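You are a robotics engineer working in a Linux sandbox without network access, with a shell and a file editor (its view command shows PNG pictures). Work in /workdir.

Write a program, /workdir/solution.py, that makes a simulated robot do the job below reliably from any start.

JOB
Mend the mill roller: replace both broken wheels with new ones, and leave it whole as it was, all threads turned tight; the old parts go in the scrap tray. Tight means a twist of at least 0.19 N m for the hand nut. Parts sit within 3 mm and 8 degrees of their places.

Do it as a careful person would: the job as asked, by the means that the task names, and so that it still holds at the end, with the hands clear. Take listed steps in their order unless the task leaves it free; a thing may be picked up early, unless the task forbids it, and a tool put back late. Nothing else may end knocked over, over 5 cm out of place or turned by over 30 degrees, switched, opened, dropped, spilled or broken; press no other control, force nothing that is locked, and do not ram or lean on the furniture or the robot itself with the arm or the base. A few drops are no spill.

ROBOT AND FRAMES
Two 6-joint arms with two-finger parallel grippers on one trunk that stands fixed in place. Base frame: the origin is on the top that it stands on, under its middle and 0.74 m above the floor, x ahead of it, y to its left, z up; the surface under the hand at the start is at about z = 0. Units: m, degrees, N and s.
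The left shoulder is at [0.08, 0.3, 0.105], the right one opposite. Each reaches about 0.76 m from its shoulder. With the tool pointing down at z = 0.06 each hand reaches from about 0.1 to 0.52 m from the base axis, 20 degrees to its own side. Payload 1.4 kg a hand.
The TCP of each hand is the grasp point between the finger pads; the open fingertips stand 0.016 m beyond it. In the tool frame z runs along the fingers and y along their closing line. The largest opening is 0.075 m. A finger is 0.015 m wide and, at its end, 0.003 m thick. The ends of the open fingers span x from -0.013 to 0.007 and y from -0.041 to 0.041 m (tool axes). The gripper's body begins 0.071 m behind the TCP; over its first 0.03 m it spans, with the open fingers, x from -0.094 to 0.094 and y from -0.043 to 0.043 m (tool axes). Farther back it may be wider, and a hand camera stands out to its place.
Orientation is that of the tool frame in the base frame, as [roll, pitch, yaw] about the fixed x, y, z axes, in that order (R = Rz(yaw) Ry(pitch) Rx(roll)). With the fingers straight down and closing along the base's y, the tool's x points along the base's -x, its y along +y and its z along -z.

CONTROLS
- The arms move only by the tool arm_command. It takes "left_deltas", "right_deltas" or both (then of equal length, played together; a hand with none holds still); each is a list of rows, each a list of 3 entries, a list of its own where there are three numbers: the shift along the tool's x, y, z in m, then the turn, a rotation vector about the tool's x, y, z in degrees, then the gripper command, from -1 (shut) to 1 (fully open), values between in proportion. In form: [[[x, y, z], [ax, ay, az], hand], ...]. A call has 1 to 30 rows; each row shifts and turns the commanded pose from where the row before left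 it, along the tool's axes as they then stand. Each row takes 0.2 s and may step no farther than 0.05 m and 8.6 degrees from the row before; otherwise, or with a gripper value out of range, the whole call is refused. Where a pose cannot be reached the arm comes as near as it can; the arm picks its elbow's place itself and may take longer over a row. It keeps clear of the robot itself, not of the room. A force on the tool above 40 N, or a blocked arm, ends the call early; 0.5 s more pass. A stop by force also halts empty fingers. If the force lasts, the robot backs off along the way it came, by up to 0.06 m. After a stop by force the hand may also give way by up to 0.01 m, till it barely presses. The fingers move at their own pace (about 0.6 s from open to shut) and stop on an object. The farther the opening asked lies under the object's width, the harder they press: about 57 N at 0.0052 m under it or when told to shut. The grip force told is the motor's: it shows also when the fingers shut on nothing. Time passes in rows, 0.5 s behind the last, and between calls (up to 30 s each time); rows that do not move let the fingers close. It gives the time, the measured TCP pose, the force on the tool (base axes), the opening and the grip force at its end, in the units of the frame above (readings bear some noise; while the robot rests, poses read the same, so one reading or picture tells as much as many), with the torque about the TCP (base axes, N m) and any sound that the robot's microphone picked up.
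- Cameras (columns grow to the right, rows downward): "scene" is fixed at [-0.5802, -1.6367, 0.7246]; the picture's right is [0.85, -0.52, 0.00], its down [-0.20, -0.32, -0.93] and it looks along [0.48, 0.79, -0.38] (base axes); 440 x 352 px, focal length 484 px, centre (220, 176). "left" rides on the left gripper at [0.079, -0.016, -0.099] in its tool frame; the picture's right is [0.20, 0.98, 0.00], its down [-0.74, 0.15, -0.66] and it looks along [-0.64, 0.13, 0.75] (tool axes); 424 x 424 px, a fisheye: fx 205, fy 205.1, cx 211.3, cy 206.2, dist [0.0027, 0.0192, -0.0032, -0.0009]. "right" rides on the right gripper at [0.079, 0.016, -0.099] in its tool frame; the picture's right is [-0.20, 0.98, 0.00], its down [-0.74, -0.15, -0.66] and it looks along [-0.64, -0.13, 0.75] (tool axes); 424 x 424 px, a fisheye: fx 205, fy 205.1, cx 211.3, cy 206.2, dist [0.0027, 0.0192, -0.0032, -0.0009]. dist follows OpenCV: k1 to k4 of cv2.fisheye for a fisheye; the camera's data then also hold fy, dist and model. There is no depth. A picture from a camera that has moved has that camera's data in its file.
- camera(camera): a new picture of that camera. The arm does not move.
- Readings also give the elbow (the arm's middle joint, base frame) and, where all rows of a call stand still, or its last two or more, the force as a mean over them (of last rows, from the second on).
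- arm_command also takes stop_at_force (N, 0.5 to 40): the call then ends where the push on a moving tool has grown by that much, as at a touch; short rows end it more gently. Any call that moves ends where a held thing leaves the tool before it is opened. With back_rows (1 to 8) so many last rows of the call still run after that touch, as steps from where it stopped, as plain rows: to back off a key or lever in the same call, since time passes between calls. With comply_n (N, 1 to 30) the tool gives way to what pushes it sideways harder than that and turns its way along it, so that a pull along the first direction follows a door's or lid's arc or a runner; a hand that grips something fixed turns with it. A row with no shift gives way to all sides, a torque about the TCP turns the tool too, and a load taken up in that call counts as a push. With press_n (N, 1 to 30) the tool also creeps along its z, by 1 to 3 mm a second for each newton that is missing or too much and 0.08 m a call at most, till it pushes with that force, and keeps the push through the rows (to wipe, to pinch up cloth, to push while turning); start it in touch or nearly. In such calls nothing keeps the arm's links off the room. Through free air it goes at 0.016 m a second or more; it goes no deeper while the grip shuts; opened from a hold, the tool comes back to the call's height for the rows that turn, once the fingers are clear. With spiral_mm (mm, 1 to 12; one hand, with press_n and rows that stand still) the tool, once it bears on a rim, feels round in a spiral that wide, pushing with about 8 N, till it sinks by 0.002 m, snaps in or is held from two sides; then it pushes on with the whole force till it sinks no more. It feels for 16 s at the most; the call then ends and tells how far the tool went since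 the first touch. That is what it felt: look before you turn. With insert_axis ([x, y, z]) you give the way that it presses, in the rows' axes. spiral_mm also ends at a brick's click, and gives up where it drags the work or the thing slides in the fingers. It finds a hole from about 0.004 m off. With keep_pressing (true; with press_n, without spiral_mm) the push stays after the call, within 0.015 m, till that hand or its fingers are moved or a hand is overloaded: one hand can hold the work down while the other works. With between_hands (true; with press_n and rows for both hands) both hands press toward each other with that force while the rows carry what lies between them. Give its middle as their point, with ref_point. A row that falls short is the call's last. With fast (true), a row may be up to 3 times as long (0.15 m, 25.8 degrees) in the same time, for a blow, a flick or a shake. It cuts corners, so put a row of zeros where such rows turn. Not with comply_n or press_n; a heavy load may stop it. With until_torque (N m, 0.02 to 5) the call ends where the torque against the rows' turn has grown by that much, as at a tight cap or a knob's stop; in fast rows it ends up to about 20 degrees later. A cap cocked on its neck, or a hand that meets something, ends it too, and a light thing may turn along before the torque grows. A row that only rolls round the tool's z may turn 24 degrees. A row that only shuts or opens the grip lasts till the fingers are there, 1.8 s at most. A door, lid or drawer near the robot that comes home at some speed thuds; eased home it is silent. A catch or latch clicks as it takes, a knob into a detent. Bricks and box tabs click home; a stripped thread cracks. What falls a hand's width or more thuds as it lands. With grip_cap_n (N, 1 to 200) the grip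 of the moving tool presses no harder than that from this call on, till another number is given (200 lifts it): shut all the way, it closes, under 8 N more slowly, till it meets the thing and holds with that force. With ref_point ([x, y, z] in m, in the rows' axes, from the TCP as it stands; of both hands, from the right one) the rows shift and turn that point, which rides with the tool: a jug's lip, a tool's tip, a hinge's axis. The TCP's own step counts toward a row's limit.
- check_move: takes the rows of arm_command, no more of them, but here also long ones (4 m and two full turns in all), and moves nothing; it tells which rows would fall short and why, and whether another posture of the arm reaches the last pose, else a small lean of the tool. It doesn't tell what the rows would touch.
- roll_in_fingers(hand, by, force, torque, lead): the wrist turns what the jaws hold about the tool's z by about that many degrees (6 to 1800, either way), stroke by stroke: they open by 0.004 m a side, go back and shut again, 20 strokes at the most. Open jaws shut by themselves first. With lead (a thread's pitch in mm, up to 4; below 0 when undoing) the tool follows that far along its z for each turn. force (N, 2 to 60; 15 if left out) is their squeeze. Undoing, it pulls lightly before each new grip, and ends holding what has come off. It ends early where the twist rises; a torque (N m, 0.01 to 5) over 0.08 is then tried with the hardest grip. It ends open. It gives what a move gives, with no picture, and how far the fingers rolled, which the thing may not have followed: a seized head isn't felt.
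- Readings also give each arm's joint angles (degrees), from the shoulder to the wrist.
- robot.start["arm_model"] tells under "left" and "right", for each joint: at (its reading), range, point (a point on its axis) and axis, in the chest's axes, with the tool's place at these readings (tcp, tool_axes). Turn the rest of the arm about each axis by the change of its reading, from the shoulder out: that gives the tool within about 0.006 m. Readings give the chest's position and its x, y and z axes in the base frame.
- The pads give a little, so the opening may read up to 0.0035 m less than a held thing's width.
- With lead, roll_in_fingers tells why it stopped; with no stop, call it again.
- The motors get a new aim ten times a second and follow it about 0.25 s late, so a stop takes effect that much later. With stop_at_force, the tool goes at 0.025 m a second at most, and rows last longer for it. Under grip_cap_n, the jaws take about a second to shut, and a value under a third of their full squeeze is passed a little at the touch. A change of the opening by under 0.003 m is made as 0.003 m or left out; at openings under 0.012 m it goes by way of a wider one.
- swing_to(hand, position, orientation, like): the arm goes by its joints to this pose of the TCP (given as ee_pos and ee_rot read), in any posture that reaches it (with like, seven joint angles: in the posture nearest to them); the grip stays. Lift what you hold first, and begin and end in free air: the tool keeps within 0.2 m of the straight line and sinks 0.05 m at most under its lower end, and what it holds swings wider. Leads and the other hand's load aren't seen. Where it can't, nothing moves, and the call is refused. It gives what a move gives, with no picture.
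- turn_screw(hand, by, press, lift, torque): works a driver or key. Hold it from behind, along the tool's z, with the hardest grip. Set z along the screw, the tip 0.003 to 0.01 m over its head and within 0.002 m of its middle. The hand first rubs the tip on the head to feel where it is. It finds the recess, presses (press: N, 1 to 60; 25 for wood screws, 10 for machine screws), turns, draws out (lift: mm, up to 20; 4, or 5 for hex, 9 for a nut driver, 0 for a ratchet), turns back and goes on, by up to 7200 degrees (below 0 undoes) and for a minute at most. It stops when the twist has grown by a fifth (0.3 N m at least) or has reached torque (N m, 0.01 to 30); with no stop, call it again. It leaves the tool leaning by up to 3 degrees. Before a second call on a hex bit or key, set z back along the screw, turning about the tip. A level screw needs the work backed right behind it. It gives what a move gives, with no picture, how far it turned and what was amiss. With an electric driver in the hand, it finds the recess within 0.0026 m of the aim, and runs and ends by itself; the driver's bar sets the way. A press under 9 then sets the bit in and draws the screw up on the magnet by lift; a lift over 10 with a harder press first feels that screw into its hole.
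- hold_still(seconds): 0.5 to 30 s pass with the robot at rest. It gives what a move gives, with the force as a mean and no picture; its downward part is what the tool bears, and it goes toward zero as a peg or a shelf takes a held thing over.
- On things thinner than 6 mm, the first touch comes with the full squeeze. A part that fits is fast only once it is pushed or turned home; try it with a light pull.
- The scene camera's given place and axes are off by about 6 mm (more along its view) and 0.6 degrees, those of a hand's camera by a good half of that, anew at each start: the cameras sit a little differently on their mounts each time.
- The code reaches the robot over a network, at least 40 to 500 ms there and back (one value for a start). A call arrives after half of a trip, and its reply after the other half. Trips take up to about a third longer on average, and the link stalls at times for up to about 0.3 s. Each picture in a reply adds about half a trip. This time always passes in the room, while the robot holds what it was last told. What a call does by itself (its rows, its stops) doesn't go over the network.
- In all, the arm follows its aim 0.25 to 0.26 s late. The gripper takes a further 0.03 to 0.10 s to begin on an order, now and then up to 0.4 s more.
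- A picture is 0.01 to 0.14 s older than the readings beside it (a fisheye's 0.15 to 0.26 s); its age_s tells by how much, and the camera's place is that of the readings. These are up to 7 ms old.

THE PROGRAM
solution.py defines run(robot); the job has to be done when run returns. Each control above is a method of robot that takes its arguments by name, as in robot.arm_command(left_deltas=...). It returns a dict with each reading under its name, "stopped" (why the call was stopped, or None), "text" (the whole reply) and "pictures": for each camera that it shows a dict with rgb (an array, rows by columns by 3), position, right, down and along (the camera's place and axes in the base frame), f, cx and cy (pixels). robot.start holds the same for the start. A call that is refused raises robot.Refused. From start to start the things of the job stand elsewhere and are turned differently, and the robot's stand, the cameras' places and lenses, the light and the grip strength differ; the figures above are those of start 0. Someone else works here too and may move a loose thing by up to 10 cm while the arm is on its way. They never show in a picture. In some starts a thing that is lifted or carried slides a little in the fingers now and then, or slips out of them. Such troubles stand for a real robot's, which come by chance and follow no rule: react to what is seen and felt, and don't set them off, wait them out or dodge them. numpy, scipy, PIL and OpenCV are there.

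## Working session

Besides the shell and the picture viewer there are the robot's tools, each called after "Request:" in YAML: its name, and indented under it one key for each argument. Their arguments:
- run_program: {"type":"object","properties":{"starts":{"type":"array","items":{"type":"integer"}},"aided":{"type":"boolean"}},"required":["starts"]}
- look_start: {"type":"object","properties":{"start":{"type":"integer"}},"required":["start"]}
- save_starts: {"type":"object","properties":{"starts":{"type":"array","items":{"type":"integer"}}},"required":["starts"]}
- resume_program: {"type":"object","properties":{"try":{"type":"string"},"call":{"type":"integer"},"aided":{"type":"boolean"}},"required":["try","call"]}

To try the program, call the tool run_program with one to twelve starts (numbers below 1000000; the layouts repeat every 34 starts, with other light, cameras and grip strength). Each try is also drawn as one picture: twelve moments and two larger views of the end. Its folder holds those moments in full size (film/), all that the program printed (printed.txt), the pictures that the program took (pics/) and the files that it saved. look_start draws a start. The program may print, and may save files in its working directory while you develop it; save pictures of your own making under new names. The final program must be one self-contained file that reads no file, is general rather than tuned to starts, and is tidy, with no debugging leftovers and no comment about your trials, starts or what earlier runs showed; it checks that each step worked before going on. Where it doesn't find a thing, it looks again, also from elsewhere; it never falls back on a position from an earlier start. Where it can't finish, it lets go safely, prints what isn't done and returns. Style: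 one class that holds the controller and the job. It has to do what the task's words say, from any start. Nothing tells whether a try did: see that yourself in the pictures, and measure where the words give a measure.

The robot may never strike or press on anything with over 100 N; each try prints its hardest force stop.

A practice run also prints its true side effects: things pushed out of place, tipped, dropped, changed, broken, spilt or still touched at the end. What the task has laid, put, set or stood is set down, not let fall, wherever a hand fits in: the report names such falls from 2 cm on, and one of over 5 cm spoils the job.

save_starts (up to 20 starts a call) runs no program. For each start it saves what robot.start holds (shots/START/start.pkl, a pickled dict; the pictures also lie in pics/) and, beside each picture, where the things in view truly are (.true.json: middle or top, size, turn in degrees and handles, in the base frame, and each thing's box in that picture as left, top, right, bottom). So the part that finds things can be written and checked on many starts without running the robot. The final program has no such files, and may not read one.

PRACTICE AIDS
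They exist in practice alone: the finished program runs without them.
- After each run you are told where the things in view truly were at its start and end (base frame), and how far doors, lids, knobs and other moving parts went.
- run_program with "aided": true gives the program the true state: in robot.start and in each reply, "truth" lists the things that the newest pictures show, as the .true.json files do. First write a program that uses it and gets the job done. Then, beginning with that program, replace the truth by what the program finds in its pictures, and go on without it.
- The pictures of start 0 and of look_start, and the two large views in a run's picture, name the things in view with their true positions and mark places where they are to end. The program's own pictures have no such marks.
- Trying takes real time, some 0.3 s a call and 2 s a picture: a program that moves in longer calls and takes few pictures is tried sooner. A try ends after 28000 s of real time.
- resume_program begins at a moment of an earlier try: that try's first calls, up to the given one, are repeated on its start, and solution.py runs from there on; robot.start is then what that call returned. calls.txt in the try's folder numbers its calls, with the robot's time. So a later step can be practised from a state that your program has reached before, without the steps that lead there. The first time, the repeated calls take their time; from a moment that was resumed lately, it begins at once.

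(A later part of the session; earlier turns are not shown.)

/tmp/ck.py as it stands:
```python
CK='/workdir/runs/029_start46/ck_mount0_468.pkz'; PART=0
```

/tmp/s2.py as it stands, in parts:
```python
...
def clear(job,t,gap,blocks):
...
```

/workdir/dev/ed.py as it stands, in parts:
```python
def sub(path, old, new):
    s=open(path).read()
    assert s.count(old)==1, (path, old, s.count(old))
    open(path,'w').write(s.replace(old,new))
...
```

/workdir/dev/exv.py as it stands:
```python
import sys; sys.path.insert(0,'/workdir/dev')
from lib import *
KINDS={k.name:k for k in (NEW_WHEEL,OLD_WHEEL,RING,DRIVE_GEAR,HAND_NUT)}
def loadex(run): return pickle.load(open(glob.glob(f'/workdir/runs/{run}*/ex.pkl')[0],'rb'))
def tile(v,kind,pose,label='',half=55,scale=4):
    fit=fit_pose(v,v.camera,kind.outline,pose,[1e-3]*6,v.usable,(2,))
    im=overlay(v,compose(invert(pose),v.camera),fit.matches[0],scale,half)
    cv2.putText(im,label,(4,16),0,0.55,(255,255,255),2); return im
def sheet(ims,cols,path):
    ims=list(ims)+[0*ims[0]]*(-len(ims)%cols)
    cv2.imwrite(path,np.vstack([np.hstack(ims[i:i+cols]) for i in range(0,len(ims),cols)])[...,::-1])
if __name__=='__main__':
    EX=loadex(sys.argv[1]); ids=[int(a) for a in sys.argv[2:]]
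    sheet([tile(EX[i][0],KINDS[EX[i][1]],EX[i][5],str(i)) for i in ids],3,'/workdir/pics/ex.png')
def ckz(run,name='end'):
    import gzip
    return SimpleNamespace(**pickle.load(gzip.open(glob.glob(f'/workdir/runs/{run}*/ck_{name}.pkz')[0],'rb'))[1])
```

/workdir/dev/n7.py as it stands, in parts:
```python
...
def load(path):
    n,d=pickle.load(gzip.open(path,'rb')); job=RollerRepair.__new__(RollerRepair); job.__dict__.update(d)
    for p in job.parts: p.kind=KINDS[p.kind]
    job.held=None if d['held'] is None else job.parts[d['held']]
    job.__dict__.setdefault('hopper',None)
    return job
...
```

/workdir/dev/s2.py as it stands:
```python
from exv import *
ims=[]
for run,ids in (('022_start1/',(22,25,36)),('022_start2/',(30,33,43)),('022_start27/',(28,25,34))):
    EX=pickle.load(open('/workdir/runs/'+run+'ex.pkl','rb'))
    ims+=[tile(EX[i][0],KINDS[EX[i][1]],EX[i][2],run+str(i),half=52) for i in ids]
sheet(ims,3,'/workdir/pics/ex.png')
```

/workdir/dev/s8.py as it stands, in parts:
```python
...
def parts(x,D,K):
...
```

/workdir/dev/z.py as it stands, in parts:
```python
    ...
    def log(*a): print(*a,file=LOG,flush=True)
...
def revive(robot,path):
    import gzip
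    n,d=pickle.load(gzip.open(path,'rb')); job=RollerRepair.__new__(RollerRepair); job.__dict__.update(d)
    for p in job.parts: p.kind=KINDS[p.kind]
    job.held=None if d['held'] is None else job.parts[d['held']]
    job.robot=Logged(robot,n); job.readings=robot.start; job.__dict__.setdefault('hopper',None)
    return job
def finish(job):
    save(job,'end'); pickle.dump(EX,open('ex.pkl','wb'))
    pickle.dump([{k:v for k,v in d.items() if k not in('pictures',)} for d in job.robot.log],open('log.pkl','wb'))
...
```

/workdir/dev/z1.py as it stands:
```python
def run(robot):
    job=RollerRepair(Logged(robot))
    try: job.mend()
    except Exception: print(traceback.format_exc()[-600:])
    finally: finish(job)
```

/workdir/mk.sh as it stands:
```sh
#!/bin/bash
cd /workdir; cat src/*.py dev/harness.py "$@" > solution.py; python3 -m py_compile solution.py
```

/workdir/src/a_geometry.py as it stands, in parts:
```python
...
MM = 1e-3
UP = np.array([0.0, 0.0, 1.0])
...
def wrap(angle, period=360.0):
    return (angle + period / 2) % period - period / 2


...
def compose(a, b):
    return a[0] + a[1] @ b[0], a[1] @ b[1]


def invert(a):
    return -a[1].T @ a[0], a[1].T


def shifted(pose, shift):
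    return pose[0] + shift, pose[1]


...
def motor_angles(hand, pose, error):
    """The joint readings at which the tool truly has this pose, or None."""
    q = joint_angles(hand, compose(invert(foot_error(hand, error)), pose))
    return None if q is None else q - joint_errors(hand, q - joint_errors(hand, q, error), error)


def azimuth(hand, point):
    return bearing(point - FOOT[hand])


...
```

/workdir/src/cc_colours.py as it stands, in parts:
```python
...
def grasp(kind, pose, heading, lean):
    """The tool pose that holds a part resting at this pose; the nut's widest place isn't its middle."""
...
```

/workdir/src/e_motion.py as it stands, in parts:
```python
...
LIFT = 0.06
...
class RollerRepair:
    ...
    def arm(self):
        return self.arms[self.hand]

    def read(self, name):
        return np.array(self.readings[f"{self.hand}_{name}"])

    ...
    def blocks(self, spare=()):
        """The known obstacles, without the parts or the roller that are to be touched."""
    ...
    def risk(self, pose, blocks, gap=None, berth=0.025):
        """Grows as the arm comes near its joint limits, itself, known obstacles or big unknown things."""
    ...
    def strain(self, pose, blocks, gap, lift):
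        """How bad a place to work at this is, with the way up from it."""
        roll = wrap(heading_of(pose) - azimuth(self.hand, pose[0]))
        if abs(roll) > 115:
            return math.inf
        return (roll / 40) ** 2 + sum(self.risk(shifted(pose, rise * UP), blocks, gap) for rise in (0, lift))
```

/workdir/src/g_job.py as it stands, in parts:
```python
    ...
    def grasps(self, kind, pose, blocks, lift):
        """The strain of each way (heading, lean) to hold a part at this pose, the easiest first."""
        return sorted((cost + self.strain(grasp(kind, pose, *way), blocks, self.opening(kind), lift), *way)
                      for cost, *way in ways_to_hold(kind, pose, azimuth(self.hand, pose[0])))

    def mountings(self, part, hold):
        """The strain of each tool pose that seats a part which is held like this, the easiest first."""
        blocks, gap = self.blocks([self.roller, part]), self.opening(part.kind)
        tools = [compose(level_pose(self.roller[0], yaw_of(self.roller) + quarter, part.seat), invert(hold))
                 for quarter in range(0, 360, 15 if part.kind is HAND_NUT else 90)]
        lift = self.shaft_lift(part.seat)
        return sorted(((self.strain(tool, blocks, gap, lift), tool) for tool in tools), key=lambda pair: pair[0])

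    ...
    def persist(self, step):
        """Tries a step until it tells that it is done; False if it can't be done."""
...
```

```bash
cd /workdir && python3 - <<'E'
exec(open('dev/ed.py').read())
sub('src/e_motion.py','''        return (roll / 40) ** 2 + sum(self.risk(shifted(pose, rise * UP), blocks, gap) for rise in (0, lift))
''','''        risks = [self.risk(shifted(pose, rise * UP), blocks, gap) for rise in (0, lift / 2, lift)]
        return (roll / 40) ** 2 + risks[0] + max(risks[1:])
''')
E
time python3 /tmp/o1.py > /tmp/o1_after.txt; diff /tmp/o1_before.txt /tmp/o1_after.txt; python3 /tmp/s2.py | tail -5
cat > dev/r2.py <<'E'
def run(robot):
    job=revive(robot,CK)
    try:
        part=job.parts[PART]
        print(job.persist(partial(getattr(job,STEP),part)), job.persist(job.withdraw))
    except Exception: print(traceback.format_exc()[-900:])
    finally: finish(job)
E
echo "CK='/workdir/runs/031_start362/ck_remove3_246.pkz'; PART=3; STEP='remove'" > /tmp/ck.py; ./mk.sh dev/z.py /tmp/ck.py dev/r2.py; sed -n 243,248p runs/031_start362/calls.txt | cut -c1-150
```

```text
3c3
< 2 r0.25 roll    6 lean  15 s   0.7 m   0.6 | r0.39 roll   -4 lean  15 s   0.0 m   0.0 
---
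> 2 r0.25 roll    0 lean  20 s   1.0 m   0.4 | r0.39 roll   -4 lean  15 s   0.0 m   0.0 
16c16
< 16 r0.26 roll   13 lean  15 s   0.1 m   0.0 | r0.15 roll  -41 lean  15 s   1.7 m   0.4 
---
> 16 r0.26 roll   13 lean  15 s   0.1 m   0.0 | r0.15 roll  -41 lean  15 s   1.9 m   0.4 
18c18
< 18 r0.12 roll  -43 lean  10 s  17.6 m   1.0 | r0.34 roll  -11 lean  15 s   0.1 m   0.0 
---
> 18 r0.12 roll  -49 lean  10 s  34.9 m   0.7 | r0.34 roll  -11 lean  15 s   0.1 m   0.0 
32c32
< 32 r0.50 roll  -31 lean  15 s   2.7 m   0.0 | r0.20 roll   41 lean  20 s   2.8 m   0.1 
---
> 32 r0.50 roll  -31 lean  15 s   2.7 m   0.0 | r0.20 roll   41 lean  25 s   1.6 m   0.3 
34,35c34,35
< 143 r0.52 roll  -12 lean  20 s   0.8 m   4.2 | r0.22 roll  -51 lean  15 s   5.5 m   3.8 
< 177 r0.52 roll  -12 lean  20 s   0.8 m   4.2 | r0.22 roll  -51 lean  15 s   5.5 m   3.7 
---
> 143 r0.52 roll  -12 lean  20 s   0.8 m   4.2 | r0.22 roll  -51 lean  15 s   7.5 m   3.8 
> 177 r0.52 roll  -12 lean  20 s   0.8 m   4.2 | r0.22 roll  -51 lean  15 s   7.5 m   3.7 
297 [ 131.2 -205.3   29.2] roll -44 tilt 10 [-0.2  0.3  4.4] [-0.1  0.   0. ]  -0 body12 b7 own   2 2
298 [ 129.4 -205.9   82.1] roll -44 tilt 10 [-0.2 -1.1 -0.3] [ 0. -0.  0.]   6 body12 b7 own  10 7
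299 [ 225.6 -204.5  195.7] roll 36 tilt 13 [-0.3  1.   1.8] [ 0. -0. -0.]  21 f0 b8 own  60 14
s 41.2 m 2.6 roll 53 lean 5   3 f0 b5 own  -0 |   9 body14 b7 own  -1 |  17 body14 b7 own  10
s 42.4 m 0.6 roll -111 lean 15   3 f12 b5 own   1 |  21 f7 b9 own  -2 |  26 f21 b7 own   9
243 401.9 s arm_command
244 403.1 s arm_command
245 405.1 s arm_command
246 408.3 s arm_command
247 409.9 s arm_command
248 411.6 s arm_command
real	0m58.646s
user	0m58.751s
sys	0m0.164s
```

Request:
resume_program:
  try: "031_start362"
  call: 246

```text
start 362: the program ran to its end; ended at 446 s after 24 calls; force stops 0; side effects: none; picture: runs/032_start362/film.png
truly, at the start (base frame, m): crusher wheel middle [0.225, -0.2, 0.034], turned -90.0 degrees; spacer middle [0.225, -0.2, 0.048], turned -90.0 degrees; crusher wheel middle [0.225, -0.2, 0.061], turned -90.0 degrees; spacer middle [0.225, -0.2, 0.075], turned -90.0 degrees; crusher wheel middle [0.092, -0.08, 0.009], turned 48.0 degrees; spacer middle [0.225, -0.2, 0.101], turned -90.0 degrees; crusher wheel middle [0.321, -0.116, 0.009], turned 5.0 degrees; spacer middle [0.225, -0.2, 0.128], turned -90.0 degrees; drive gear middle [0.225, -0.2, 0.141], turned -90.0 degrees; hand nut middle [0.223, -0.2, 0.163], turned -90.0 degrees; broken wheel middle [0.225, -0.2, 0.088], turned -90.0 degrees; broken wheel middle [0.225, -0.2, 0.115], turned -90.0 degrees; scrap top [0.19, -0.5, 0.004], turned -90.0 degrees; apple mill hopper middle [0.5, 0.24, 0.072], turned -82.0 degrees; leaflet middle [0.468, -0.483, 0.133], turned -75.0 degrees; scrap tray middle [0.19, -0.5, 0.015], turned -90.0 degrees
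truly, at the end (base frame, m): crusher wheel middle [0.225, -0.2, 0.035], turned -90.0 degrees; spacer middle [0.225, -0.2, 0.048], turned -90.0 degrees; crusher wheel middle [0.225, -0.2, 0.061], turned -90.0 degrees; spacer middle [0.225, -0.2, 0.075], turned -90.0 degrees; crusher wheel middle [0.092, -0.08, 0.009], turned 48.0 degrees; spacer middle [0.225, -0.2, 0.102], turned -90.0 degrees; crusher wheel middle [0.321, -0.116, 0.009], turned 5.0 degrees; spacer middle [0.305, -0.015, 0.005], turned -71.0 degrees; drive gear middle [0.149, 0.025, 0.008], turned -46.0 degrees; hand nut middle [0.209, -0.047, 0.014], turned -133.0 degrees; broken wheel middle [0.225, -0.2, 0.088], turned -90.0 degrees; broken wheel middle [0.192, -0.533, 0.013], turned 138.0 degrees; scrap top [0.19, -0.5, 0.004], turned -90.0 degrees; scrap tray middle [0.19, -0.5, 0.015], turned -90.0 degrees; leaflet middle [0.468, -0.483, 0.133], turned -75.0 degrees; apple mill hopper middle [0.5, 0.24, 0.072], turned -82.0 degrees
True True
```

```bash
cd /workdir && ls -d runs/*/trace.txt | wc -l; grep -H "SLIP" runs/*/trace.txt | cut -c6-120; for d in runs/*/; do grep -l "slipped" $d/printed.txt 2>/dev/null; done | wc -l; grep -H slipped runs/*/printed.txt | cut -c6-110
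```

```text
54
024_start10/trace.txt: 199  361s SLIP broken wheel (201.5 -147.0 168.8|90.6 t0.9)
024_start16/trace.txt: 281  545s SLIP new wheel (159.1 -53.8 44.8|-31.4 t0.5)
024_start18/trace.txt: 216  390s SLIP gear (364.1 -156.7 78.3|111.7 t0.4)
024_start18/trace.txt: 229  409s SLIP gear (379.0 -161.7 55.5|18.3 t0.1)
024_start18/trace.txt: 249  438s SLIP gear (365.0 -223.1 52.6|19.6 t0.3)
024_start18/trace.txt: 408  714s SLIP new wheel (267.0 -35.7 52.1|6.0 t0.1)
024_start32/trace.txt: 205  406s SLIP gear (221.5 -195.7 169.1|-89.1 t0.6)
026_start109/trace.txt: 302  477s SLIP hand nut (120.1 -199.1 185.4|-135.1 t10.2)
026_start109/trace.txt: 331  521s SLIP hand nut (111.6 -199.4 183.1|-170.4 t11.5)
026_start46/trace.txt: 409  769s SLIP hand nut (133.7 -29.7 58.0|-68.2 t0.0)
031_start347/trace.txt: 231  310s SLIP hand nut (121.7 -198.9 185.2|-98.4 t13.8)
031_start360/trace.txt: 394  657s SLIP gear (219.3 -199.2 168.0|89.9 t0.3)
031_start362/trace.txt: 246  408s SLIP broken wheel (218.7 -374.8 142.6|34.4 t3.6)
10
022_start10/printed.txt:Trying again: the gear slipped out of the fingers
024_start10/printed.txt:Trying again: the broken wheel slipped out of the fingers
024_start16/printed.txt:Trying again: the new wheel slipped out of the fingers
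024_start18/printed.txt:Trying again: the gear slipped out of the fingers
024_start18/printed.txt:Trying again: the gear slipped out of the fingers
024_start18/printed.txt:Trying again: the gear slipped out of the fingers
024_start18/printed.txt:Trying again: the new wheel slipped out of the fingers
024_start32/printed.txt:Trying again: the gear slipped out of the fingers
026_start109/printed.txt:Trying again: the hand nut slipped out of the fingers
026_start109/printed.txt:Trying again: the hand nut slipped out of the fingers
026_start46/printed.txt:Trying again: the hand nut slipped out of the fingers
031_start347/printed.txt:Trying again: the hand nut slipped out of the fingers
031_start360/printed.txt:Trying again: the gear slipped out of the fingers
031_start362/printed.txt:Trying again: the broken wheel slipped out of the fingers
```

```bash
cd /workdir && cat src/*.py > /tmp/final.py && python3 dev/lint.py /tmp/final.py; rm -rf src_v7; cp -r src src_v7; ./mk.sh dev/z.py dev/z1.py
```

```text
unused: ['__init__']
dups: []
unused in finger_outline {'eye'}
unused in broken_wheel_outline {'eye'}
1805 lines; long: []
[]
```

Request:
run_program:
  starts: [426,415,422,425,435,440,432,416,417,434,418,420]

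```text
start 426: the program ran to its end; ended at 611 s after 351 calls; force stops 1, the hardest at 48 N; side effects: none; picture: runs/033_start426/film.png
truly, at the start (base frame, m): crusher wheel middle [0.225, -0.2, 0.034], turned -90.0 degrees; spacer middle [0.225, -0.2, 0.048], turned -90.0 degrees; crusher wheel middle [0.225, -0.2, 0.061], turned -90.0 degrees; spacer middle [0.225, -0.2, 0.075], turned -90.0 degrees; crusher wheel middle [0.134, -0.204, 0.009], turned -57.0 degrees; spacer middle [0.225, -0.2, 0.101], turned -90.0 degrees; crusher wheel middle [0.27, -0.032, 0.009], turned 5.0 degrees; spacer middle [0.225, -0.2, 0.128], turned -90.0 degrees; drive gear middle [0.225, -0.2, 0.141], turned -90.0 degrees; hand nut middle [0.223, -0.2, 0.163], turned -90.0 degrees; broken wheel middle [0.225, -0.2, 0.088], turned -90.0 degrees; broken wheel middle [0.225, -0.2, 0.115], turned -90.0 degrees; scrap top [0.19, -0.5, 0.004], turned -90.0 degrees; apple mill hopper middle [0.5, 0.24, 0.072], turned -82.0 degrees; leaflet middle [0.422, -0.556, 0.133], turned -75.0 degrees; scrap tray middle [0.19, -0.5, 0.015], turned -90.0 degrees
truly, at the end (base frame, m): crusher wheel middle [0.225, -0.2, 0.035], turned -90.0 degrees; spacer middle [0.225, -0.2, 0.048], turned -90.0 degrees; crusher wheel middle [0.225, -0.2, 0.061], turned -90.0 degrees; spacer middle [0.225, -0.2, 0.075], turned -90.0 degrees; crusher wheel middle [0.134, -0.204, 0.009], turned -57.0 degrees; spacer middle [0.119, 0.037, 0.005], turned -40.0 degrees; crusher wheel middle [0.27, -0.032, 0.009], turned 5.0 degrees; spacer middle [0.411, -0.205, 0.005], turned -105.0 degrees; drive gear middle [0.099, -0.082, 0.008], turned -55.0 degrees; hand nut middle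 [0.177, -0.043, 0.014], turned -132.0 degrees; broken wheel middle [0.189, -0.465, 0.013], turned 158.0 degrees; broken wheel middle [0.191, -0.537, 0.013], turned 164.0 degrees; scrap top [0.19, -0.5, 0.004], turned -90.0 degrees; scrap tray middle [0.19, -0.5, 0.015], turned -90.0 degrees; apple mill hopper middle [0.5, 0.24, 0.072], turned -82.0 degrees; leaflet middle [0.422, -0.556, 0.133], turned -75.0 degrees
Trying again: the arm does not get to a pose
Trying again: the arm does not get to a pose
Trying again: the arm does not get to a pose
Trying again: the arm does not get to a pose
Trying again: stopped in row 23 (right hand): the force on the tool passed its limit at 48 N (the readings are from after the stop); the commanded pose is now the measured one
Trying again: the arm does not get to a pose
Trying again: the arm does not get to a pose
Trying again: the arm does not get to a pose
Trying again: the arm does not get to a pose
Trying again: the arm does not get to a pose
Trying again: the arm does not get to a pose
Trying again: the arm does not get to a pose
Trying again: stopped in row 2 (right hand): the arm was blocked (arm near the robot's body); the commanded pose is now the measured one
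Not done: put on the new wheel, put on the spacer, put on the new wheel, put on the spacer, put on the gear, put on the hand nut.

start 415: the simulator could not run this start; take another

start 422: the program ran to its end; ended at 1086 s after 588 calls; force stops 0; side effects: none; picture: runs/033_start422/film.png
truly, at the start (base frame, m): crusher wheel middle [0.194, 0.159, 0.034], turned 45.0 degrees; crusher wheel middle [0.194, 0.159, 0.061], turned 45.0 degrees; crusher wheel middle [0.185, 0.003, 0.009], turned 86.0 degrees; crusher wheel middle [0.101, 0.057, 0.009], turned 89.0 degrees; drive gear middle [0.194, 0.159, 0.141], turned 45.0 degrees; hand nut middle [0.196, 0.158, 0.163], turned 45.0 degrees; broken wheel middle [0.194, 0.159, 0.088], turned 45.0 degrees; broken wheel middle [0.194, 0.159, 0.115], turned 45.0 degrees; scrap top [0.431, 0.346, 0.004], turned 45.0 degrees; scrap tray middle [0.431, 0.346, 0.015], turned 45.0 degrees; leaflet middle [0.29, 0.573, 0.133], turned 33.0 degrees
truly, at the end (base frame, m): crusher wheel middle [0.194, 0.159, 0.034], turned 45.0 degrees; crusher wheel middle [0.194, 0.159, 0.061], turned 45.0 degrees; crusher wheel middle [0.195, 0.159, 0.088], turned 135.0 degrees; crusher wheel middle [0.195, 0.159, 0.115], turned 135.0 degrees; drive gear middle [0.195, 0.159, 0.141], turned 46.0 degrees; hand nut middle [0.196, 0.16, 0.163], turned 111.0 degrees; broken wheel middle [0.458, 0.373, 0.013], turned 117.0 degrees; broken wheel middle [0.407, 0.32, 0.013], turned 110.0 degrees; scrap top [0.431, 0.346, 0.004], turned 45.0 degrees; scrap tray middle [0.431, 0.346, 0.015], turned 45.0 degrees
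Trying again: the gear slipped out of the fingers
Trying again: the gear slipped out of the fingers
The roller is mended.

start 425: the program ran to its end; ended at 972 s after 546 calls; force stops 0; side effects: none; picture: runs/033_start425/film.png
truly, at the start (base frame, m): crusher wheel middle [0.194, 0.159, 0.034], turned 45.0 degrees; crusher wheel middle [0.194, 0.159, 0.061], turned 45.0 degrees; crusher wheel middle [0.169, -0.071, 0.009], turned -46.0 degrees; crusher wheel middle [0.277, 0.035, 0.009], turned 134.0 degrees; drive gear middle [0.194, 0.159, 0.141], turned 45.0 degrees; hand nut middle [0.196, 0.158, 0.163], turned 45.0 degrees; broken wheel middle [0.194, 0.159, 0.088], turned 45.0 degrees; broken wheel middle [0.194, 0.159, 0.115], turned 45.0 degrees; scrap top [0.431, 0.346, 0.004], turned 45.0 degrees; scrap tray middle [0.431, 0.346, 0.015], turned 45.0 degrees; leaflet middle [0.247, 0.558, 0.133], turned 29.0 degrees
truly, at the end (base frame, m): crusher wheel middle [0.194, 0.159, 0.034], turned 45.0 degrees; crusher wheel middle [0.194, 0.159, 0.061], turned 45.0 degrees; crusher wheel middle [0.194, 0.159, 0.088], turned -45.0 degrees; crusher wheel middle [0.194, 0.159, 0.115], turned 135.0 degrees; drive gear middle [0.195, 0.159, 0.141], turned 46.0 degrees; hand nut middle [0.196, 0.158, 0.163], turned 55.0 degrees; broken wheel middle [0.415, 0.322, 0.013], turned 109.0 degrees; broken wheel middle [0.464, 0.373, 0.013], turned 116.0 degrees; scrap tray middle [0.431, 0.346, 0.015], turned 45.0 degrees; leaflet middle [0.247, 0.558, 0.133], turned 29.0 degrees
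The roller is mended.

start 435: the program ran to its end; ended at 993 s after 563 calls; force stops 0; side effects: none; picture: runs/033_start435/film.png
truly, at the start (base frame, m): crusher wheel middle [0.225, -0.15, 0.034], turned -90.0 degrees; crusher wheel middle [0.225, -0.15, 0.061], turned -90.0 degrees; crusher wheel middle [0.347, 0.052, 0.009], turned -173.0 degrees; drive gear middle [0.225, -0.15, 0.141], turned -90.0 degrees; hand nut middle [0.223, -0.15, 0.163], turned -90.0 degrees; broken wheel middle [0.225, -0.15, 0.088], turned -90.0 degrees; broken wheel middle [0.225, -0.15, 0.115], turned -90.0 degrees; apple mill hopper middle [0.5, 0.29, 0.072], turned -82.0 degrees; leaflet middle [0.506, -0.4, 0.133], turned -85.0 degrees; scrap tray middle [0.19, -0.45, 0.015], turned -90.0 degrees
truly, at the end (base frame, m): crusher wheel middle [0.225, -0.15, 0.034], turned -90.0 degrees; crusher wheel middle [0.225, -0.15, 0.061], turned -90.0 degrees; crusher wheel middle [0.225, -0.15, 0.115], turned -91.0 degrees; crusher wheel middle [0.225, -0.15, 0.088], turned -179.0 degrees; drive gear middle [0.225, -0.15, 0.141], turned -89.0 degrees; hand nut middle [0.223, -0.15, 0.163], turned -75.0 degrees; scrap tray middle [0.19, -0.45, 0.015], turned -90.0 degrees; apple mill hopper middle [0.5, 0.29, 0.072], turned -82.0 degrees; leaflet middle [0.506, -0.4, 0.133], turned -85.0 degrees
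Trying again: the new wheel is not where it was
The roller is mended.

start 440: the program ran to its end; ended at 1054 s after 554 calls; force stops 0; side effects: none; picture: runs/033_start440/film.png
truly, at the start (base frame, m): crusher wheel middle [0.225, -0.2, 0.034], turned -90.0 degrees; crusher wheel middle [0.225, -0.2, 0.061], turned -90.0 degrees; crusher wheel middle [0.147, 0.189, 0.009], turned -65.0 degrees; spacer middle [0.225, -0.2, 0.101], turned -90.0 degrees; crusher wheel middle [0.02, -0.107, 0.009], turned 125.0 degrees; spacer middle [0.225, -0.2, 0.128], turned -90.0 degrees; drive gear middle [0.225, -0.2, 0.141], turned -90.0 degrees; hand nut middle [0.223, -0.2, 0.163], turned -90.0 degrees; broken wheel middle [0.225, -0.2, 0.088], turned -90.0 degrees; broken wheel middle [0.225, -0.2, 0.115], turned -90.0 degrees; leaflet middle [0.478, -0.354, 0.133], turned -103.0 degrees; apple mill hopper middle [0.5, 0.24, 0.072], turned -82.0 degrees; scrap tray middle [0.19, -0.5, 0.015], turned -90.0 degrees
truly, at the end (base frame, m): crusher wheel middle [0.225, -0.2, 0.034], turned -90.0 degrees; crusher wheel middle [0.225, -0.2, 0.061], turned -90.0 degrees; crusher wheel middle [0.225, -0.2, 0.088], turned -180.0 degrees; spacer middle [0.225, -0.2, 0.101], turned -90.0 degrees; crusher wheel middle [0.225, -0.2, 0.115], turned -1.0 degrees; spacer middle [0.225, -0.2, 0.128], turned -90.0 degrees; drive gear middle [0.225, -0.2, 0.141], turned -90.0 degrees; hand nut middle [0.224, -0.202, 0.163], turned -28.0 degrees; leaflet middle [0.478, -0.354, 0.133], turned -103.0 degrees; scrap tray middle [0.19, -0.5, 0.015], turned -90.0 degrees; apple mill hopper middle [0.5, 0.24, 0.072], turned -82.0 degrees
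Trying again: the gear slipped out of the fingers
The roller is mended.

start 432: the program ran to its end; ended at 1016 s after 590 calls; force stops 0; side effects: none; picture: runs/033_start432/film.png
truly, at the start (base frame, m): crusher wheel middle [0.225, -0.15, 0.034], turned -90.0 degrees; spacer middle [0.225, -0.15, 0.048], turned -90.0 degrees; crusher wheel middle [0.225, -0.15, 0.061], turned -90.0 degrees; spacer middle [0.225, -0.15, 0.075], turned -90.0 degrees; spacer middle [0.225, -0.15, 0.101], turned -90.0 degrees; crusher wheel middle [0.242, 0.063, 0.009], turned -17.0 degrees; spacer middle [0.225, -0.15, 0.128], turned -90.0 degrees; drive gear middle [0.225, -0.15, 0.141], turned -90.0 degrees; hand nut middle [0.223, -0.15, 0.163], turned -90.0 degrees; broken wheel middle [0.225, -0.15, 0.088], turned -90.0 degrees; broken wheel middle [0.225, -0.15, 0.115], turned -90.0 degrees; scrap top [0.19, -0.45, 0.004], turned -90.0 degrees; leaflet middle [0.421, -0.439, 0.133], turned -100.0 degrees; apple mill hopper middle [0.5, 0.29, 0.072], turned -82.0 degrees; scrap tray middle [0.19, -0.45, 0.015], turned -90.0 degrees
truly, at the end (base frame, m): crusher wheel middle [0.225, -0.15, 0.034], turned -90.0 degrees; spacer middle [0.225, -0.15, 0.048], turned -90.0 degrees; crusher wheel middle [0.225, -0.15, 0.061], turned -90.0 degrees; spacer middle [0.225, -0.15, 0.075], turned -90.0 degrees; crusher wheel middle [0.225, -0.15, 0.115], turned -90.0 degrees; spacer middle [0.225, -0.15, 0.101], turned -89.0 degrees; crusher wheel middle [0.225, -0.15, 0.088], turned 0.0 degrees; spacer middle [0.225, -0.15, 0.128], turned -90.0 degrees; drive gear middle [0.225, -0.15, 0.141], turned -89.0 degrees; hand nut middle [0.223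, -0.15, 0.163], turned -92.0 degrees; scrap tray middle [0.19, -0.45, 0.015], turned -90.0 degrees; leaflet middle [0.421, -0.439, 0.133], turned -100.0 degrees; apple mill hopper middle [0.5, 0.29, 0.072], turned -82.0 degrees
The roller is mended.

start 416: the program ran to its end; ended at 1042 s after 553 calls; force stops 0; side effects: none; picture: runs/033_start416/film.png
truly, at the start (base frame, m): crusher wheel middle [0.225, -0.2, 0.034], turned -90.0 degrees; spacer middle [0.225, -0.2, 0.048], turned -90.0 degrees; crusher wheel middle [0.225, -0.2, 0.061], turned -90.0 degrees; spacer middle [0.225, -0.2, 0.075], turned -90.0 degrees; crusher wheel middle [0.227, -0.082, 0.009], turned -102.0 degrees; spacer middle [0.225, -0.2, 0.101], turned -90.0 degrees; crusher wheel middle [0.368, -0.108, 0.009], turned -62.0 degrees; spacer middle [0.225, -0.2, 0.128], turned -90.0 degrees; drive gear middle [0.225, -0.2, 0.141], turned -90.0 degrees; hand nut middle [0.223, -0.2, 0.163], turned -90.0 degrees; broken wheel middle [0.225, -0.2, 0.088], turned -90.0 degrees; broken wheel middle [0.225, -0.2, 0.115], turned -90.0 degrees; apple mill hopper middle [0.5, 0.24, 0.072], turned -82.0 degrees; leaflet middle [0.479, -0.425, 0.133], turned -107.0 degrees; scrap tray middle [0.19, -0.5, 0.015], turned -90.0 degrees
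truly, at the end (base frame, m): crusher wheel middle [0.225, -0.2, 0.034], turned -90.0 degrees; spacer middle [0.225, -0.2, 0.048], turned -90.0 degrees; crusher wheel middle [0.225, -0.2, 0.061], turned -90.0 degrees; spacer middle [0.225, -0.2, 0.075], turned -90.0 degrees; crusher wheel middle [0.225, -0.2, 0.088], turned -90.0 degrees; spacer middle [0.225, -0.2, 0.101], turned -90.0 degrees; crusher wheel middle [0.225, -0.2, 0.115], turned -90.0 degrees; spacer middle [0.225, -0.2, 0.128], turned -91.0 degrees; drive gear middle [0.225, -0.2, 0.141], turned -89.0 degrees; hand nut middle [0.223, -0.201, 0.163], turned -58.0 degrees; broken wheel middle [0.195, -0.535, 0.013], turned 166.0 degrees; leaflet middle [0.479, -0.425, 0.133], turned -107.0 degrees; scrap tray middle [0.19, -0.5, 0.015], turned -90.0 degrees; apple mill hopper middle [0.5, 0.24, 0.072], turned -82.0 degrees
The roller is mended.

start 417: the program ran to its end; ended at 1011 s after 549 calls; force stops 0; side effects: none; picture: runs/033_start417/film.png
truly, at the start (base frame, m): crusher wheel middle [0.225, -0.2, 0.034], turned -90.0 degrees; crusher wheel middle [0.225, -0.2, 0.061], turned -90.0 degrees; crusher wheel middle [0.118, -0.147, 0.009], turned 56.0 degrees; crusher wheel middle [0.184, 0.027, 0.009], turned 29.0 degrees; drive gear middle [0.225, -0.2, 0.141], turned -90.0 degrees; hand nut middle [0.223, -0.2, 0.163], turned -90.0 degrees; broken wheel middle [0.225, -0.2, 0.088], turned -90.0 degrees; broken wheel middle [0.225, -0.2, 0.115], turned -90.0 degrees; scrap top [0.19, -0.5, 0.004], turned -90.0 degrees; apple mill hopper middle [0.5, 0.24, 0.072], turned -82.0 degrees; leaflet middle [0.49, -0.498, 0.133], turned -91.0 degrees; scrap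 tray middle [0.19, -0.5, 0.015], turned -90.0 degrees
truly, at the end (base frame, m): crusher wheel middle [0.225, -0.2, 0.034], turned -90.0 degrees; crusher wheel middle [0.225, -0.2, 0.061], turned -90.0 degrees; crusher wheel middle [0.225, -0.2, 0.115], turned 0.0 degrees; crusher wheel middle [0.225, -0.2, 0.088], turned 0.0 degrees; drive gear middle [0.225, -0.2, 0.141], turned -89.0 degrees; hand nut middle [0.224, -0.202, 0.163], turned -25.0 degrees; broken wheel middle [0.192, -0.465, 0.013], turned 161.0 degrees; broken wheel middle [0.194, -0.535, 0.013], turned 161.0 degrees; scrap top [0.19, -0.5, 0.004], turned -90.0 degrees; scrap tray middle [0.19, -0.5, 0.015], turned -90.0 degrees; apple mill hopper middle [0.5, 0.24, 0.072], turned -82.0 degrees; leaflet middle [0.49, -0.498, 0.133], turned -91.0 degrees
The roller is mended.

start 434: the program ran to its end; ended at 1185 s after 578 calls; force stops 0; side effects: none; picture: runs/033_start434/film.png
truly, at the start (base frame, m): crusher wheel middle [0.225, -0.2, 0.034], turned -90.0 degrees; crusher wheel middle [0.225, -0.2, 0.061], turned -90.0 degrees; crusher wheel middle [0.152, 0.166, 0.009], turned 4.0 degrees; crusher wheel middle [0.111, -0.145, 0.009], turned 100.0 degrees; drive gear middle [0.225, -0.2, 0.141], turned -90.0 degrees; hand nut middle [0.223, -0.2, 0.163], turned -90.0 degrees; broken wheel middle [0.225, -0.2, 0.088], turned -90.0 degrees; broken wheel middle [0.225, -0.2, 0.115], turned -90.0 degrees; scrap top [0.19, -0.5, 0.004], turned -90.0 degrees; leaflet middle [0.49, -0.318, 0.133], turned -92.0 degrees; apple mill hopper middle [0.5, 0.24, 0.072], turned -82.0 degrees; scrap tray middle [0.19, -0.5, 0.015], turned -90.0 degrees
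truly, at the end (base frame, m): crusher wheel middle [0.225, -0.2, 0.034], turned -90.0 degrees; crusher wheel middle [0.225, -0.2, 0.061], turned -90.0 degrees; crusher wheel middle [0.225, -0.2, 0.088], turned 0.0 degrees; crusher wheel middle [0.225, -0.2, 0.115], turned 0.0 degrees; drive gear middle [0.225, -0.2, 0.141], turned -91.0 degrees; hand nut middle [0.224, -0.199, 0.163], turned -136.0 degrees; broken wheel middle [0.19, -0.466, 0.013], turned 156.0 degrees; broken wheel middle [0.19, -0.536, 0.013], turned 157.0 degrees; scrap top [0.19, -0.5, 0.004], turned -90.0 degrees; leaflet middle [0.49, -0.318, 0.133], turned -92.0 degrees; scrap tray middle [0.19, -0.5, 0.015], turned -90.0 degrees
Trying again: the new wheel is not where it was
The roller is mended.

start 418: the program ran to its end; ended at 883 s after 472 calls; force stops 0; side effects: none; picture: runs/033_start418/film.png
truly, at the start (base frame, m): crusher wheel middle [0.225, -0.15, 0.034], turned -90.0 degrees; crusher wheel middle [0.225, -0.15, 0.061], turned -90.0 degrees; crusher wheel middle [0.118, -0.034, 0.009], turned 76.0 degrees; crusher wheel middle [0.199, 0.207, 0.009], turned -132.0 degrees; drive gear middle [0.225, -0.15, 0.141], turned -90.0 degrees; hand nut middle [0.223, -0.15, 0.163], turned -90.0 degrees; broken wheel middle [0.225, -0.15, 0.088], turned -90.0 degrees; broken wheel middle [0.225, -0.15, 0.115], turned -90.0 degrees; scrap top [0.19, -0.45, 0.004], turned -90.0 degrees; leaflet middle [0.488, -0.463, 0.133], turned -95.0 degrees; apple mill hopper middle [0.5, 0.29, 0.072], turned -82.0 degrees; scrap tray middle [0.19, -0.45, 0.015], turned -90.0 degrees
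truly, at the end (base frame, m): crusher wheel middle [0.225, -0.15, 0.034], turned -90.0 degrees; crusher wheel middle [0.225, -0.15, 0.061], turned -90.0 degrees; crusher wheel middle [0.225, -0.15, 0.115], turned 1.0 degrees; crusher wheel middle [0.225, -0.15, 0.088], turned 180.0 degrees; drive gear middle [0.225, -0.15, 0.141], turned -88.0 degrees; hand nut middle [0.223, -0.15, 0.163], turned -100.0 degrees; broken wheel middle [0.198, -0.416, 0.013], turned 130.0 degrees; broken wheel middle [0.197, -0.482, 0.013], turned 160.0 degrees; scrap top [0.19, -0.45, 0.004], turned -90.0 degrees; scrap tray middle [0.19, -0.45, 0.015], turned -90.0 degrees; apple mill hopper middle [0.5, 0.29, 0.072], turned -82.0 degrees; leaflet middle [0.488, -0.463, 0.133], turned -95.0 degrees
The roller is mended.

start 420: the program ran to its end; ended at 956 s after 564 calls; force stops 0; side effects: none; picture: runs/033_start420/film.png
truly, at the start (base frame, m): crusher wheel middle [0.225, -0.15, 0.034], turned -90.0 degrees; crusher wheel middle [0.225, -0.15, 0.061], turned -90.0 degrees; crusher wheel middle [0.407, 0.015, 0.009], turned 116.0 degrees; crusher wheel middle [0.263, 0.073, 0.009], turned 9.0 degrees; drive gear middle [0.225, -0.15, 0.141], turned -90.0 degrees; hand nut middle [0.223, -0.15, 0.163], turned -90.0 degrees; broken wheel middle [0.225, -0.15, 0.088], turned -90.0 degrees; broken wheel middle [0.225, -0.15, 0.115], turned -90.0 degrees; scrap top [0.19, -0.45, 0.004], turned -90.0 degrees; leaflet middle [0.5, -0.28, 0.133], turned -93.0 degrees; apple mill hopper middle [0.5, 0.29, 0.072], turned -82.0 degrees; scrap tray middle [0.19, -0.45, 0.015], turned -90.0 degrees
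truly, at the end (base frame, m): crusher wheel middle [0.225, -0.15, 0.034], turned -90.0 degrees; crusher wheel middle [0.225, -0.15, 0.061], turned -90.0 degrees; crusher wheel middle [0.225, -0.15, 0.115], turned -179.0 degrees; crusher wheel middle [0.225, -0.15, 0.088], turned 1.0 degrees; drive gear middle [0.225, -0.15, 0.141], turned -91.0 degrees; hand nut middle [0.223, -0.151, 0.163], turned -73.0 degrees; scrap top [0.19, -0.45, 0.004], turned -90.0 degrees; scrap tray middle [0.19, -0.45, 0.015], turned -90.0 degrees; leaflet middle [0.5, -0.28, 0.133], turned -93.0 degrees; apple mill hopper middle [0.5, 0.29, 0.072], turned -82.0 degrees
Trying again: the gear slipped out of the fingers
The roller is mended.
```

```bash
cd /workdir; sed -n '/== mount new wheel 6/,$p' runs/033_start426/trace.txt | cut -c1-230 | head -70; grep calibrate runs/033_start426/trace.txt runs/031_start358/trace.txt | cut -c1-220; ls runs/033_start426 | grep ck_
```

```text
 275  480s == mount new wheel 6
 276  481s grasp new wheel roll 62 lean -15
 279  492s examine#20 new wheel exp (132.1 -206.8 0.0|0.0 t0.0) got (134.2 -205.8 -0.8|32.4 t0.5) share 0.97 good 112 
 279  492s grasp new wheel roll -109 lean 15
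 282  502s examine#21 new wheel exp (134.2 -205.8 -0.8|32.4 t0.0) got (133.7 -205.1 1.3|32.5 t0.2) share 0.99 good 100 
 283  502s OOR row 1 (row 1: the arm would meet the robot's body; short by 0.009 m and 0.0 degrees) (133.2 -201.6 50.7|122.8 t164.5)
 283  502s TROUBLE the arm does not get to a pose
 283  502s == mount new wheel 6
 284  504s grasp new wheel roll 52 lean 5
 287  512s examine#22 new wheel exp (133.7 -205.1 1.3|32.5 t0.0) got (134.4 -205.0 -0.1|32.5 t0.3) share 0.98 good 103 
 287  512s grasp new wheel roll 53 lean 5
 289  515s examine#23 new wheel exp (134.4 -205.0 -0.1|32.5 t0.0) got (134.7 -205.4 0.6|32.4 t0.5) share 1.00 good 103 
 290  517s OOR row 2 (row 2: the arm would meet the robot's body; short by 0.007 m and 0.0 degrees) (135.6 -204.9 44.3|-75.2 t175.0)
 290  517s TROUBLE the arm does not get to a pose
 290  517s == mount new wheel 6
 291  518s grasp new wheel roll 59 lean -10
 293  520s examine#24 new wheel exp (134.7 -205.4 0.6|32.4 t0.0) got (134.0 -206.1 -0.1|32.4 t0.5) share 0.98 good 111 
 293  520s grasp new wheel roll 59 lean -10
 295  523s examine#25 new wheel exp (134.0 -206.1 -0.1|32.4 t0.0) got (134.2 -206.3 0.4|32.3 t0.2) share 1.00 good 113 
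 296  524s OOR row 1 (row 1: the arm would meet the robot's body; short by 0.009 m and 0.0 degrees) (132.3 -204.5 56.1|-69.5 t169.7)
 296  524s TROUBLE the arm does not get to a pose
 296  524s == mount new wheel 6
 297  525s grasp new wheel roll 71 lean -15
 299  528s examine#26 new wheel exp (134.2 -206.3 0.4|32.3 t0.0) got (133.9 -206.1 -0.0|32.6 t0.3) share 1.00 good 116 
 299  528s grasp new wheel roll 71 lean -15
 300  530s OOR row 3 (row 3: the arm would meet the robot's body; short by 0.007 m and 0.0 degrees) (131.8 -203.0 63.4|-57.9 t164.9)
 300  530s TROUBLE the arm does not get to a pose
 300  530s == mount new wheel 6
 301  531s grasp new wheel roll 53 lean 5
 303  535s examine#27 new wheel exp (133.9 -206.1 -0.0|32.6 t0.0) got (134.2 -205.0 -0.2|32.4 t0.3) share 1.00 good 106 
 303  535s grasp new wheel roll -44 lean 10
 304  542s STOP stopped in row 23 (right hand): the force on the tool passed its limit at 48 N (the readings are from after th (137.5 -195.5 86.3|-163.4 t166.0)
 304  542s TROUBLE stopped in row 23 (right hand): the force on the tool passed its limit at 48 N (the readings are from after the stop); the commanded pose is now the measured one
 304  542s == mount new wheel 6
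 305  543s grasp new wheel roll -110 lean 15
 308  551s examine#28 new wheel exp (134.2 -205.0 -0.2|32.4 t0.0) got (134.1 -205.8 0.5|32.0 t0.4) share 1.00 good 104 
 308  551s grasp new wheel roll -110 lean 15
 310  554s examine#29 new wheel exp (134.1 -205.8 0.5|32.0 t0.0) got (134.2 -205.4 1.0|32.3 t0.1) share 1.00 good 100 
 311  555s OOR row 1 (row 1: the arm would meet the robot's body; short by 0.007 m and 0.0 degrees) (132.3 -201.8 52.7|122.0 t164.9)
 311  555s TROUBLE the arm does not get to a pose
 311  555s == mount new wheel 6
 312  556s grasp new wheel roll -110 lean 15
 314  559s examine#30 new wheel exp (134.2 -205.4 1.0|32.3 t0.0) got (133.6 -205.7 0.7|32.5 t0.3) share 1.00 good 104 
 314  559s grasp new wheel roll -110 lean 15
 316  562s examine#31 new wheel exp (133.6 -205.7 0.7|32.5 t0.0) got (134.1 -205.3 1.3|32.4 t0.1) share 0.99 good 100 
 317  563s OOR row 1 (row 1: the arm would meet the robot's body; short by 0.007 m and 0.0 degrees) (131.3 -201.4 55.2|122.3 t165.0)
 317  563s TROUBLE the arm does not get to a pose
 317  563s == mount new wheel 6
 318  564s grasp new wheel roll -110 lean 15
 320  566s examine#32 new wheel exp (134.1 -205.3 1.3|32.4 t0.0) got (134.1 -206.3 0.8|32.3 t0.2) share 1.00 good 104 
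 320  566s grasp new wheel roll -109 lean 15
 322  569s examine#33 new wheel exp (134.1 -206.3 0.8|32.3 t0.0) got (134.2 -205.3 1.2|32.4 t0.2) share 0.97 good 98 
 323  570s OOR row 1 (row 1: the arm would meet the robot's body; short by 0.008 m and 0.0 degrees) (131.0 -203.6 57.1|122.5 t165.0)
 323  570s TROUBLE the arm does not get to a pose
 323  570s == mount new wheel 6
 324  571s grasp new wheel roll -109 lean 15
 326  574s examine#34 new wheel exp (134.2 -205.3 1.2|32.4 t0.0) got (133.4 -205.7 0.8|32.5 t0.2) share 1.00 good 104 
 326  574s grasp new wheel roll -110 lean 15
 328  577s examine#35 new wheel exp (133.4 -205.7 0.8|32.5 t0.0) got (134.2 -205.3 1.4|32.6 t0.2) share 0.99 good 100 
 329  578s OOR row 1 (row 1: the arm would meet the robot's body; short by 0.004 m and 0.0 degrees) (130.8 -201.9 53.6|122.7 t165.0)
 329  578s TROUBLE the arm does not get to a pose
 329  578s == mount new wheel 6
 330  579s grasp new wheel roll -109 lean 15
 332  582s examine#36 new wheel exp (134.2 -205.3 1.4|32.6 t0.0) got (133.8 -205.9 0.7|32.4 t0.2) share 1.00 good 104 
 332  582s grasp new wheel roll -109 lean 15
 334  585s examine#37 new wheel exp (133.8 -205.9 0.7|32.4 t0.0) got (134.4 -205.3 1.3|32.4 t0.1) share 0.98 good 99 
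 335  586s OOR row 1 (row 1: the arm would meet the robot's body; short by 0.009 m and 0.0 degrees) (131.5 -203.6 57.0|122.3 t165.1)
 335  586s TROUBLE the arm does not get to a pose
 335  586s == mount new wheel 6
 336  587s grasp new wheel roll -109 lean 15
runs/033_start426/trace.txt:  30   38s calibrate True right (224.4 -201.8 0.0|89.9 t0.0) [ 0.  -0.1 -1.3  0.1  0.1 -1.   0.   0.  -0.   0.1 -0.8 -1.4 -0.8  0.9 -0.2  0.3  0.4  0.4  0.  -0.2 -0.1]
runs/031_start358/trace.txt:  30   44s calibrate True right (224.9 -201.8 0.0|90.1 t0.0) [ 0.  -0.  -1.3 -0.2  0.1 -1.1  0.   0.   1.2  0.2 -0.8  0.9  4.3  0.5 -0.4  0.4  0.4  0.5  0.1 -0.1 -0. ]
ck_end.pkz
ck_mount6_275.pkz
ck_mount6_283.pkz
ck_mount6_290.pkz
ck_mount6_296.pkz
ck_mount6_300.pkz
ck_mount6_304.pkz
ck_mount6_311.pkz
ck_mount6_317.pkz
ck_mount6_323.pkz
ck_mount6_329.pkz
ck_mount6_335.pkz
ck_mount6_341.pkz
ck_remove0_44.pkz
ck_remove1_197.pkz
ck_remove2_214.pkz
ck_remove3_228.pkz
ck_remove4_245.pkz
ck_remove5_258.pkz
```

View /workdir/runs/033_start426/film.png

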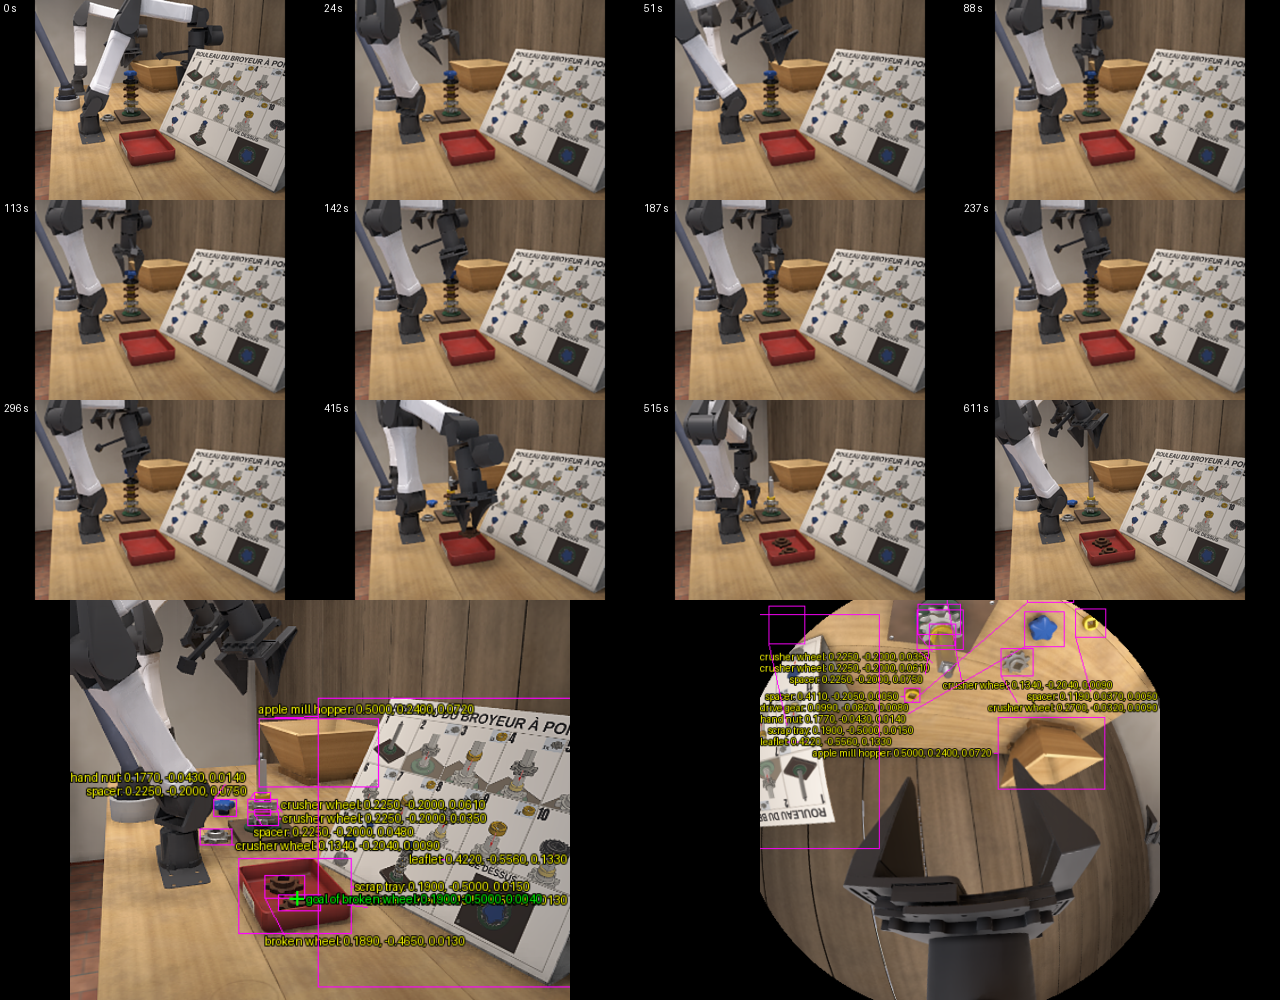

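```bash
cd /workdir && cat > /tmp/s3.py <<'E'
exec(open('/tmp/s2.py').read().split("if __name__")[0])
d='/workdir/runs/033_start426'
job=load(d+'/ck_mount6_283.pkz'); L=pickle.load(open(d+'/log.pkl','rb')); E={e.get('n',0):e for e in L}
job.readings=E[283]; job.barred=[]; part=job.parts[6]; blocks=job.blocks([part])
LEANS=range(-45,45,5)
for s,h,l in job.grasps(part.kind,part.pose,blocks,LIFT)[:25]:
    g=grasp(part.kind,part.pose,h,l); m=job.mountings(part,compose(invert(g),part.pose))[0][0]
    print('s %.1f m %.1f roll %.0f lean %d'%(s,m,wrap(h-azimuth('right',g[0])),l),' | '.join(clear(job,shifted(g,r*UP),.0495,blocks) for r in (0,.03,.06)),motor_angles('right',shifted(g,0.06*UP),job.arm.error))
for i,b in enumerate(blocks): print(i,np.array(b)[[0,1,4,5,6,7]]/MM)
E
python3 /tmp/s3.py; cat dev/chv.py | head -40
```

```text
import sys
exec(open('/workdir/dev/n7.py').read().split("\nif __name__")[0])
def chart_image(job,marks=()):
    c=job.chart
    t=c.tint; g=np.exp(t[...,2]+np.log(130)); rgb=np.dstack([g*np.exp(t[...,0]+job.wood[0]),g,g*np.exp(t[...,1]+job.wood[1])]).clip(0,255)*c.seen[...,None]
    a=rgb.astype(np.uint8); b=a.copy()
    b[(c.bare==0)&c.seen]=(0,160,255); b[c.open==0]=(255,0,0)
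    out=[]
    for im in (a,b):
        im=cv2.resize(im[::-1,::-1],None,fx=2,fy=2,interpolation=cv2.INTER_NEAREST).copy()
        for m in marks:
            i=(len(c.seen)-1-(np.array(m[:2])-c.cells[0,0,:2])/CELL)*2
            cv2.circle(im,(int(i[1]),int(i[0])),4,(0,255,0),-1)
        out.append(im)
    return np.hstack(out)
if __name__=='__main__':
    job=load(sys.argv[1]); cv2.imwrite('/workdir/pics/chart.png',chart_image(job,eval(sys.argv[2]) if len(sys.argv)>2 else ())[...,::-1])Traceback (most recent call last):
  File "/tmp/s3.py", line 1, in <module>
    exec(open('/tmp/s2.py').read().split("if __name__")[0])
    ~~~~^^^^^^^^^^^^^^^^^^^^^^^^^^^^^^^^^^^^^^^^^^^^^^^^^^^
  File "<string>", line 1
    exec(open('/workdir/dev/n7.py').read().split("\n
                                                 ^
SyntaxError: unterminated string literal (detected at line 1)
```

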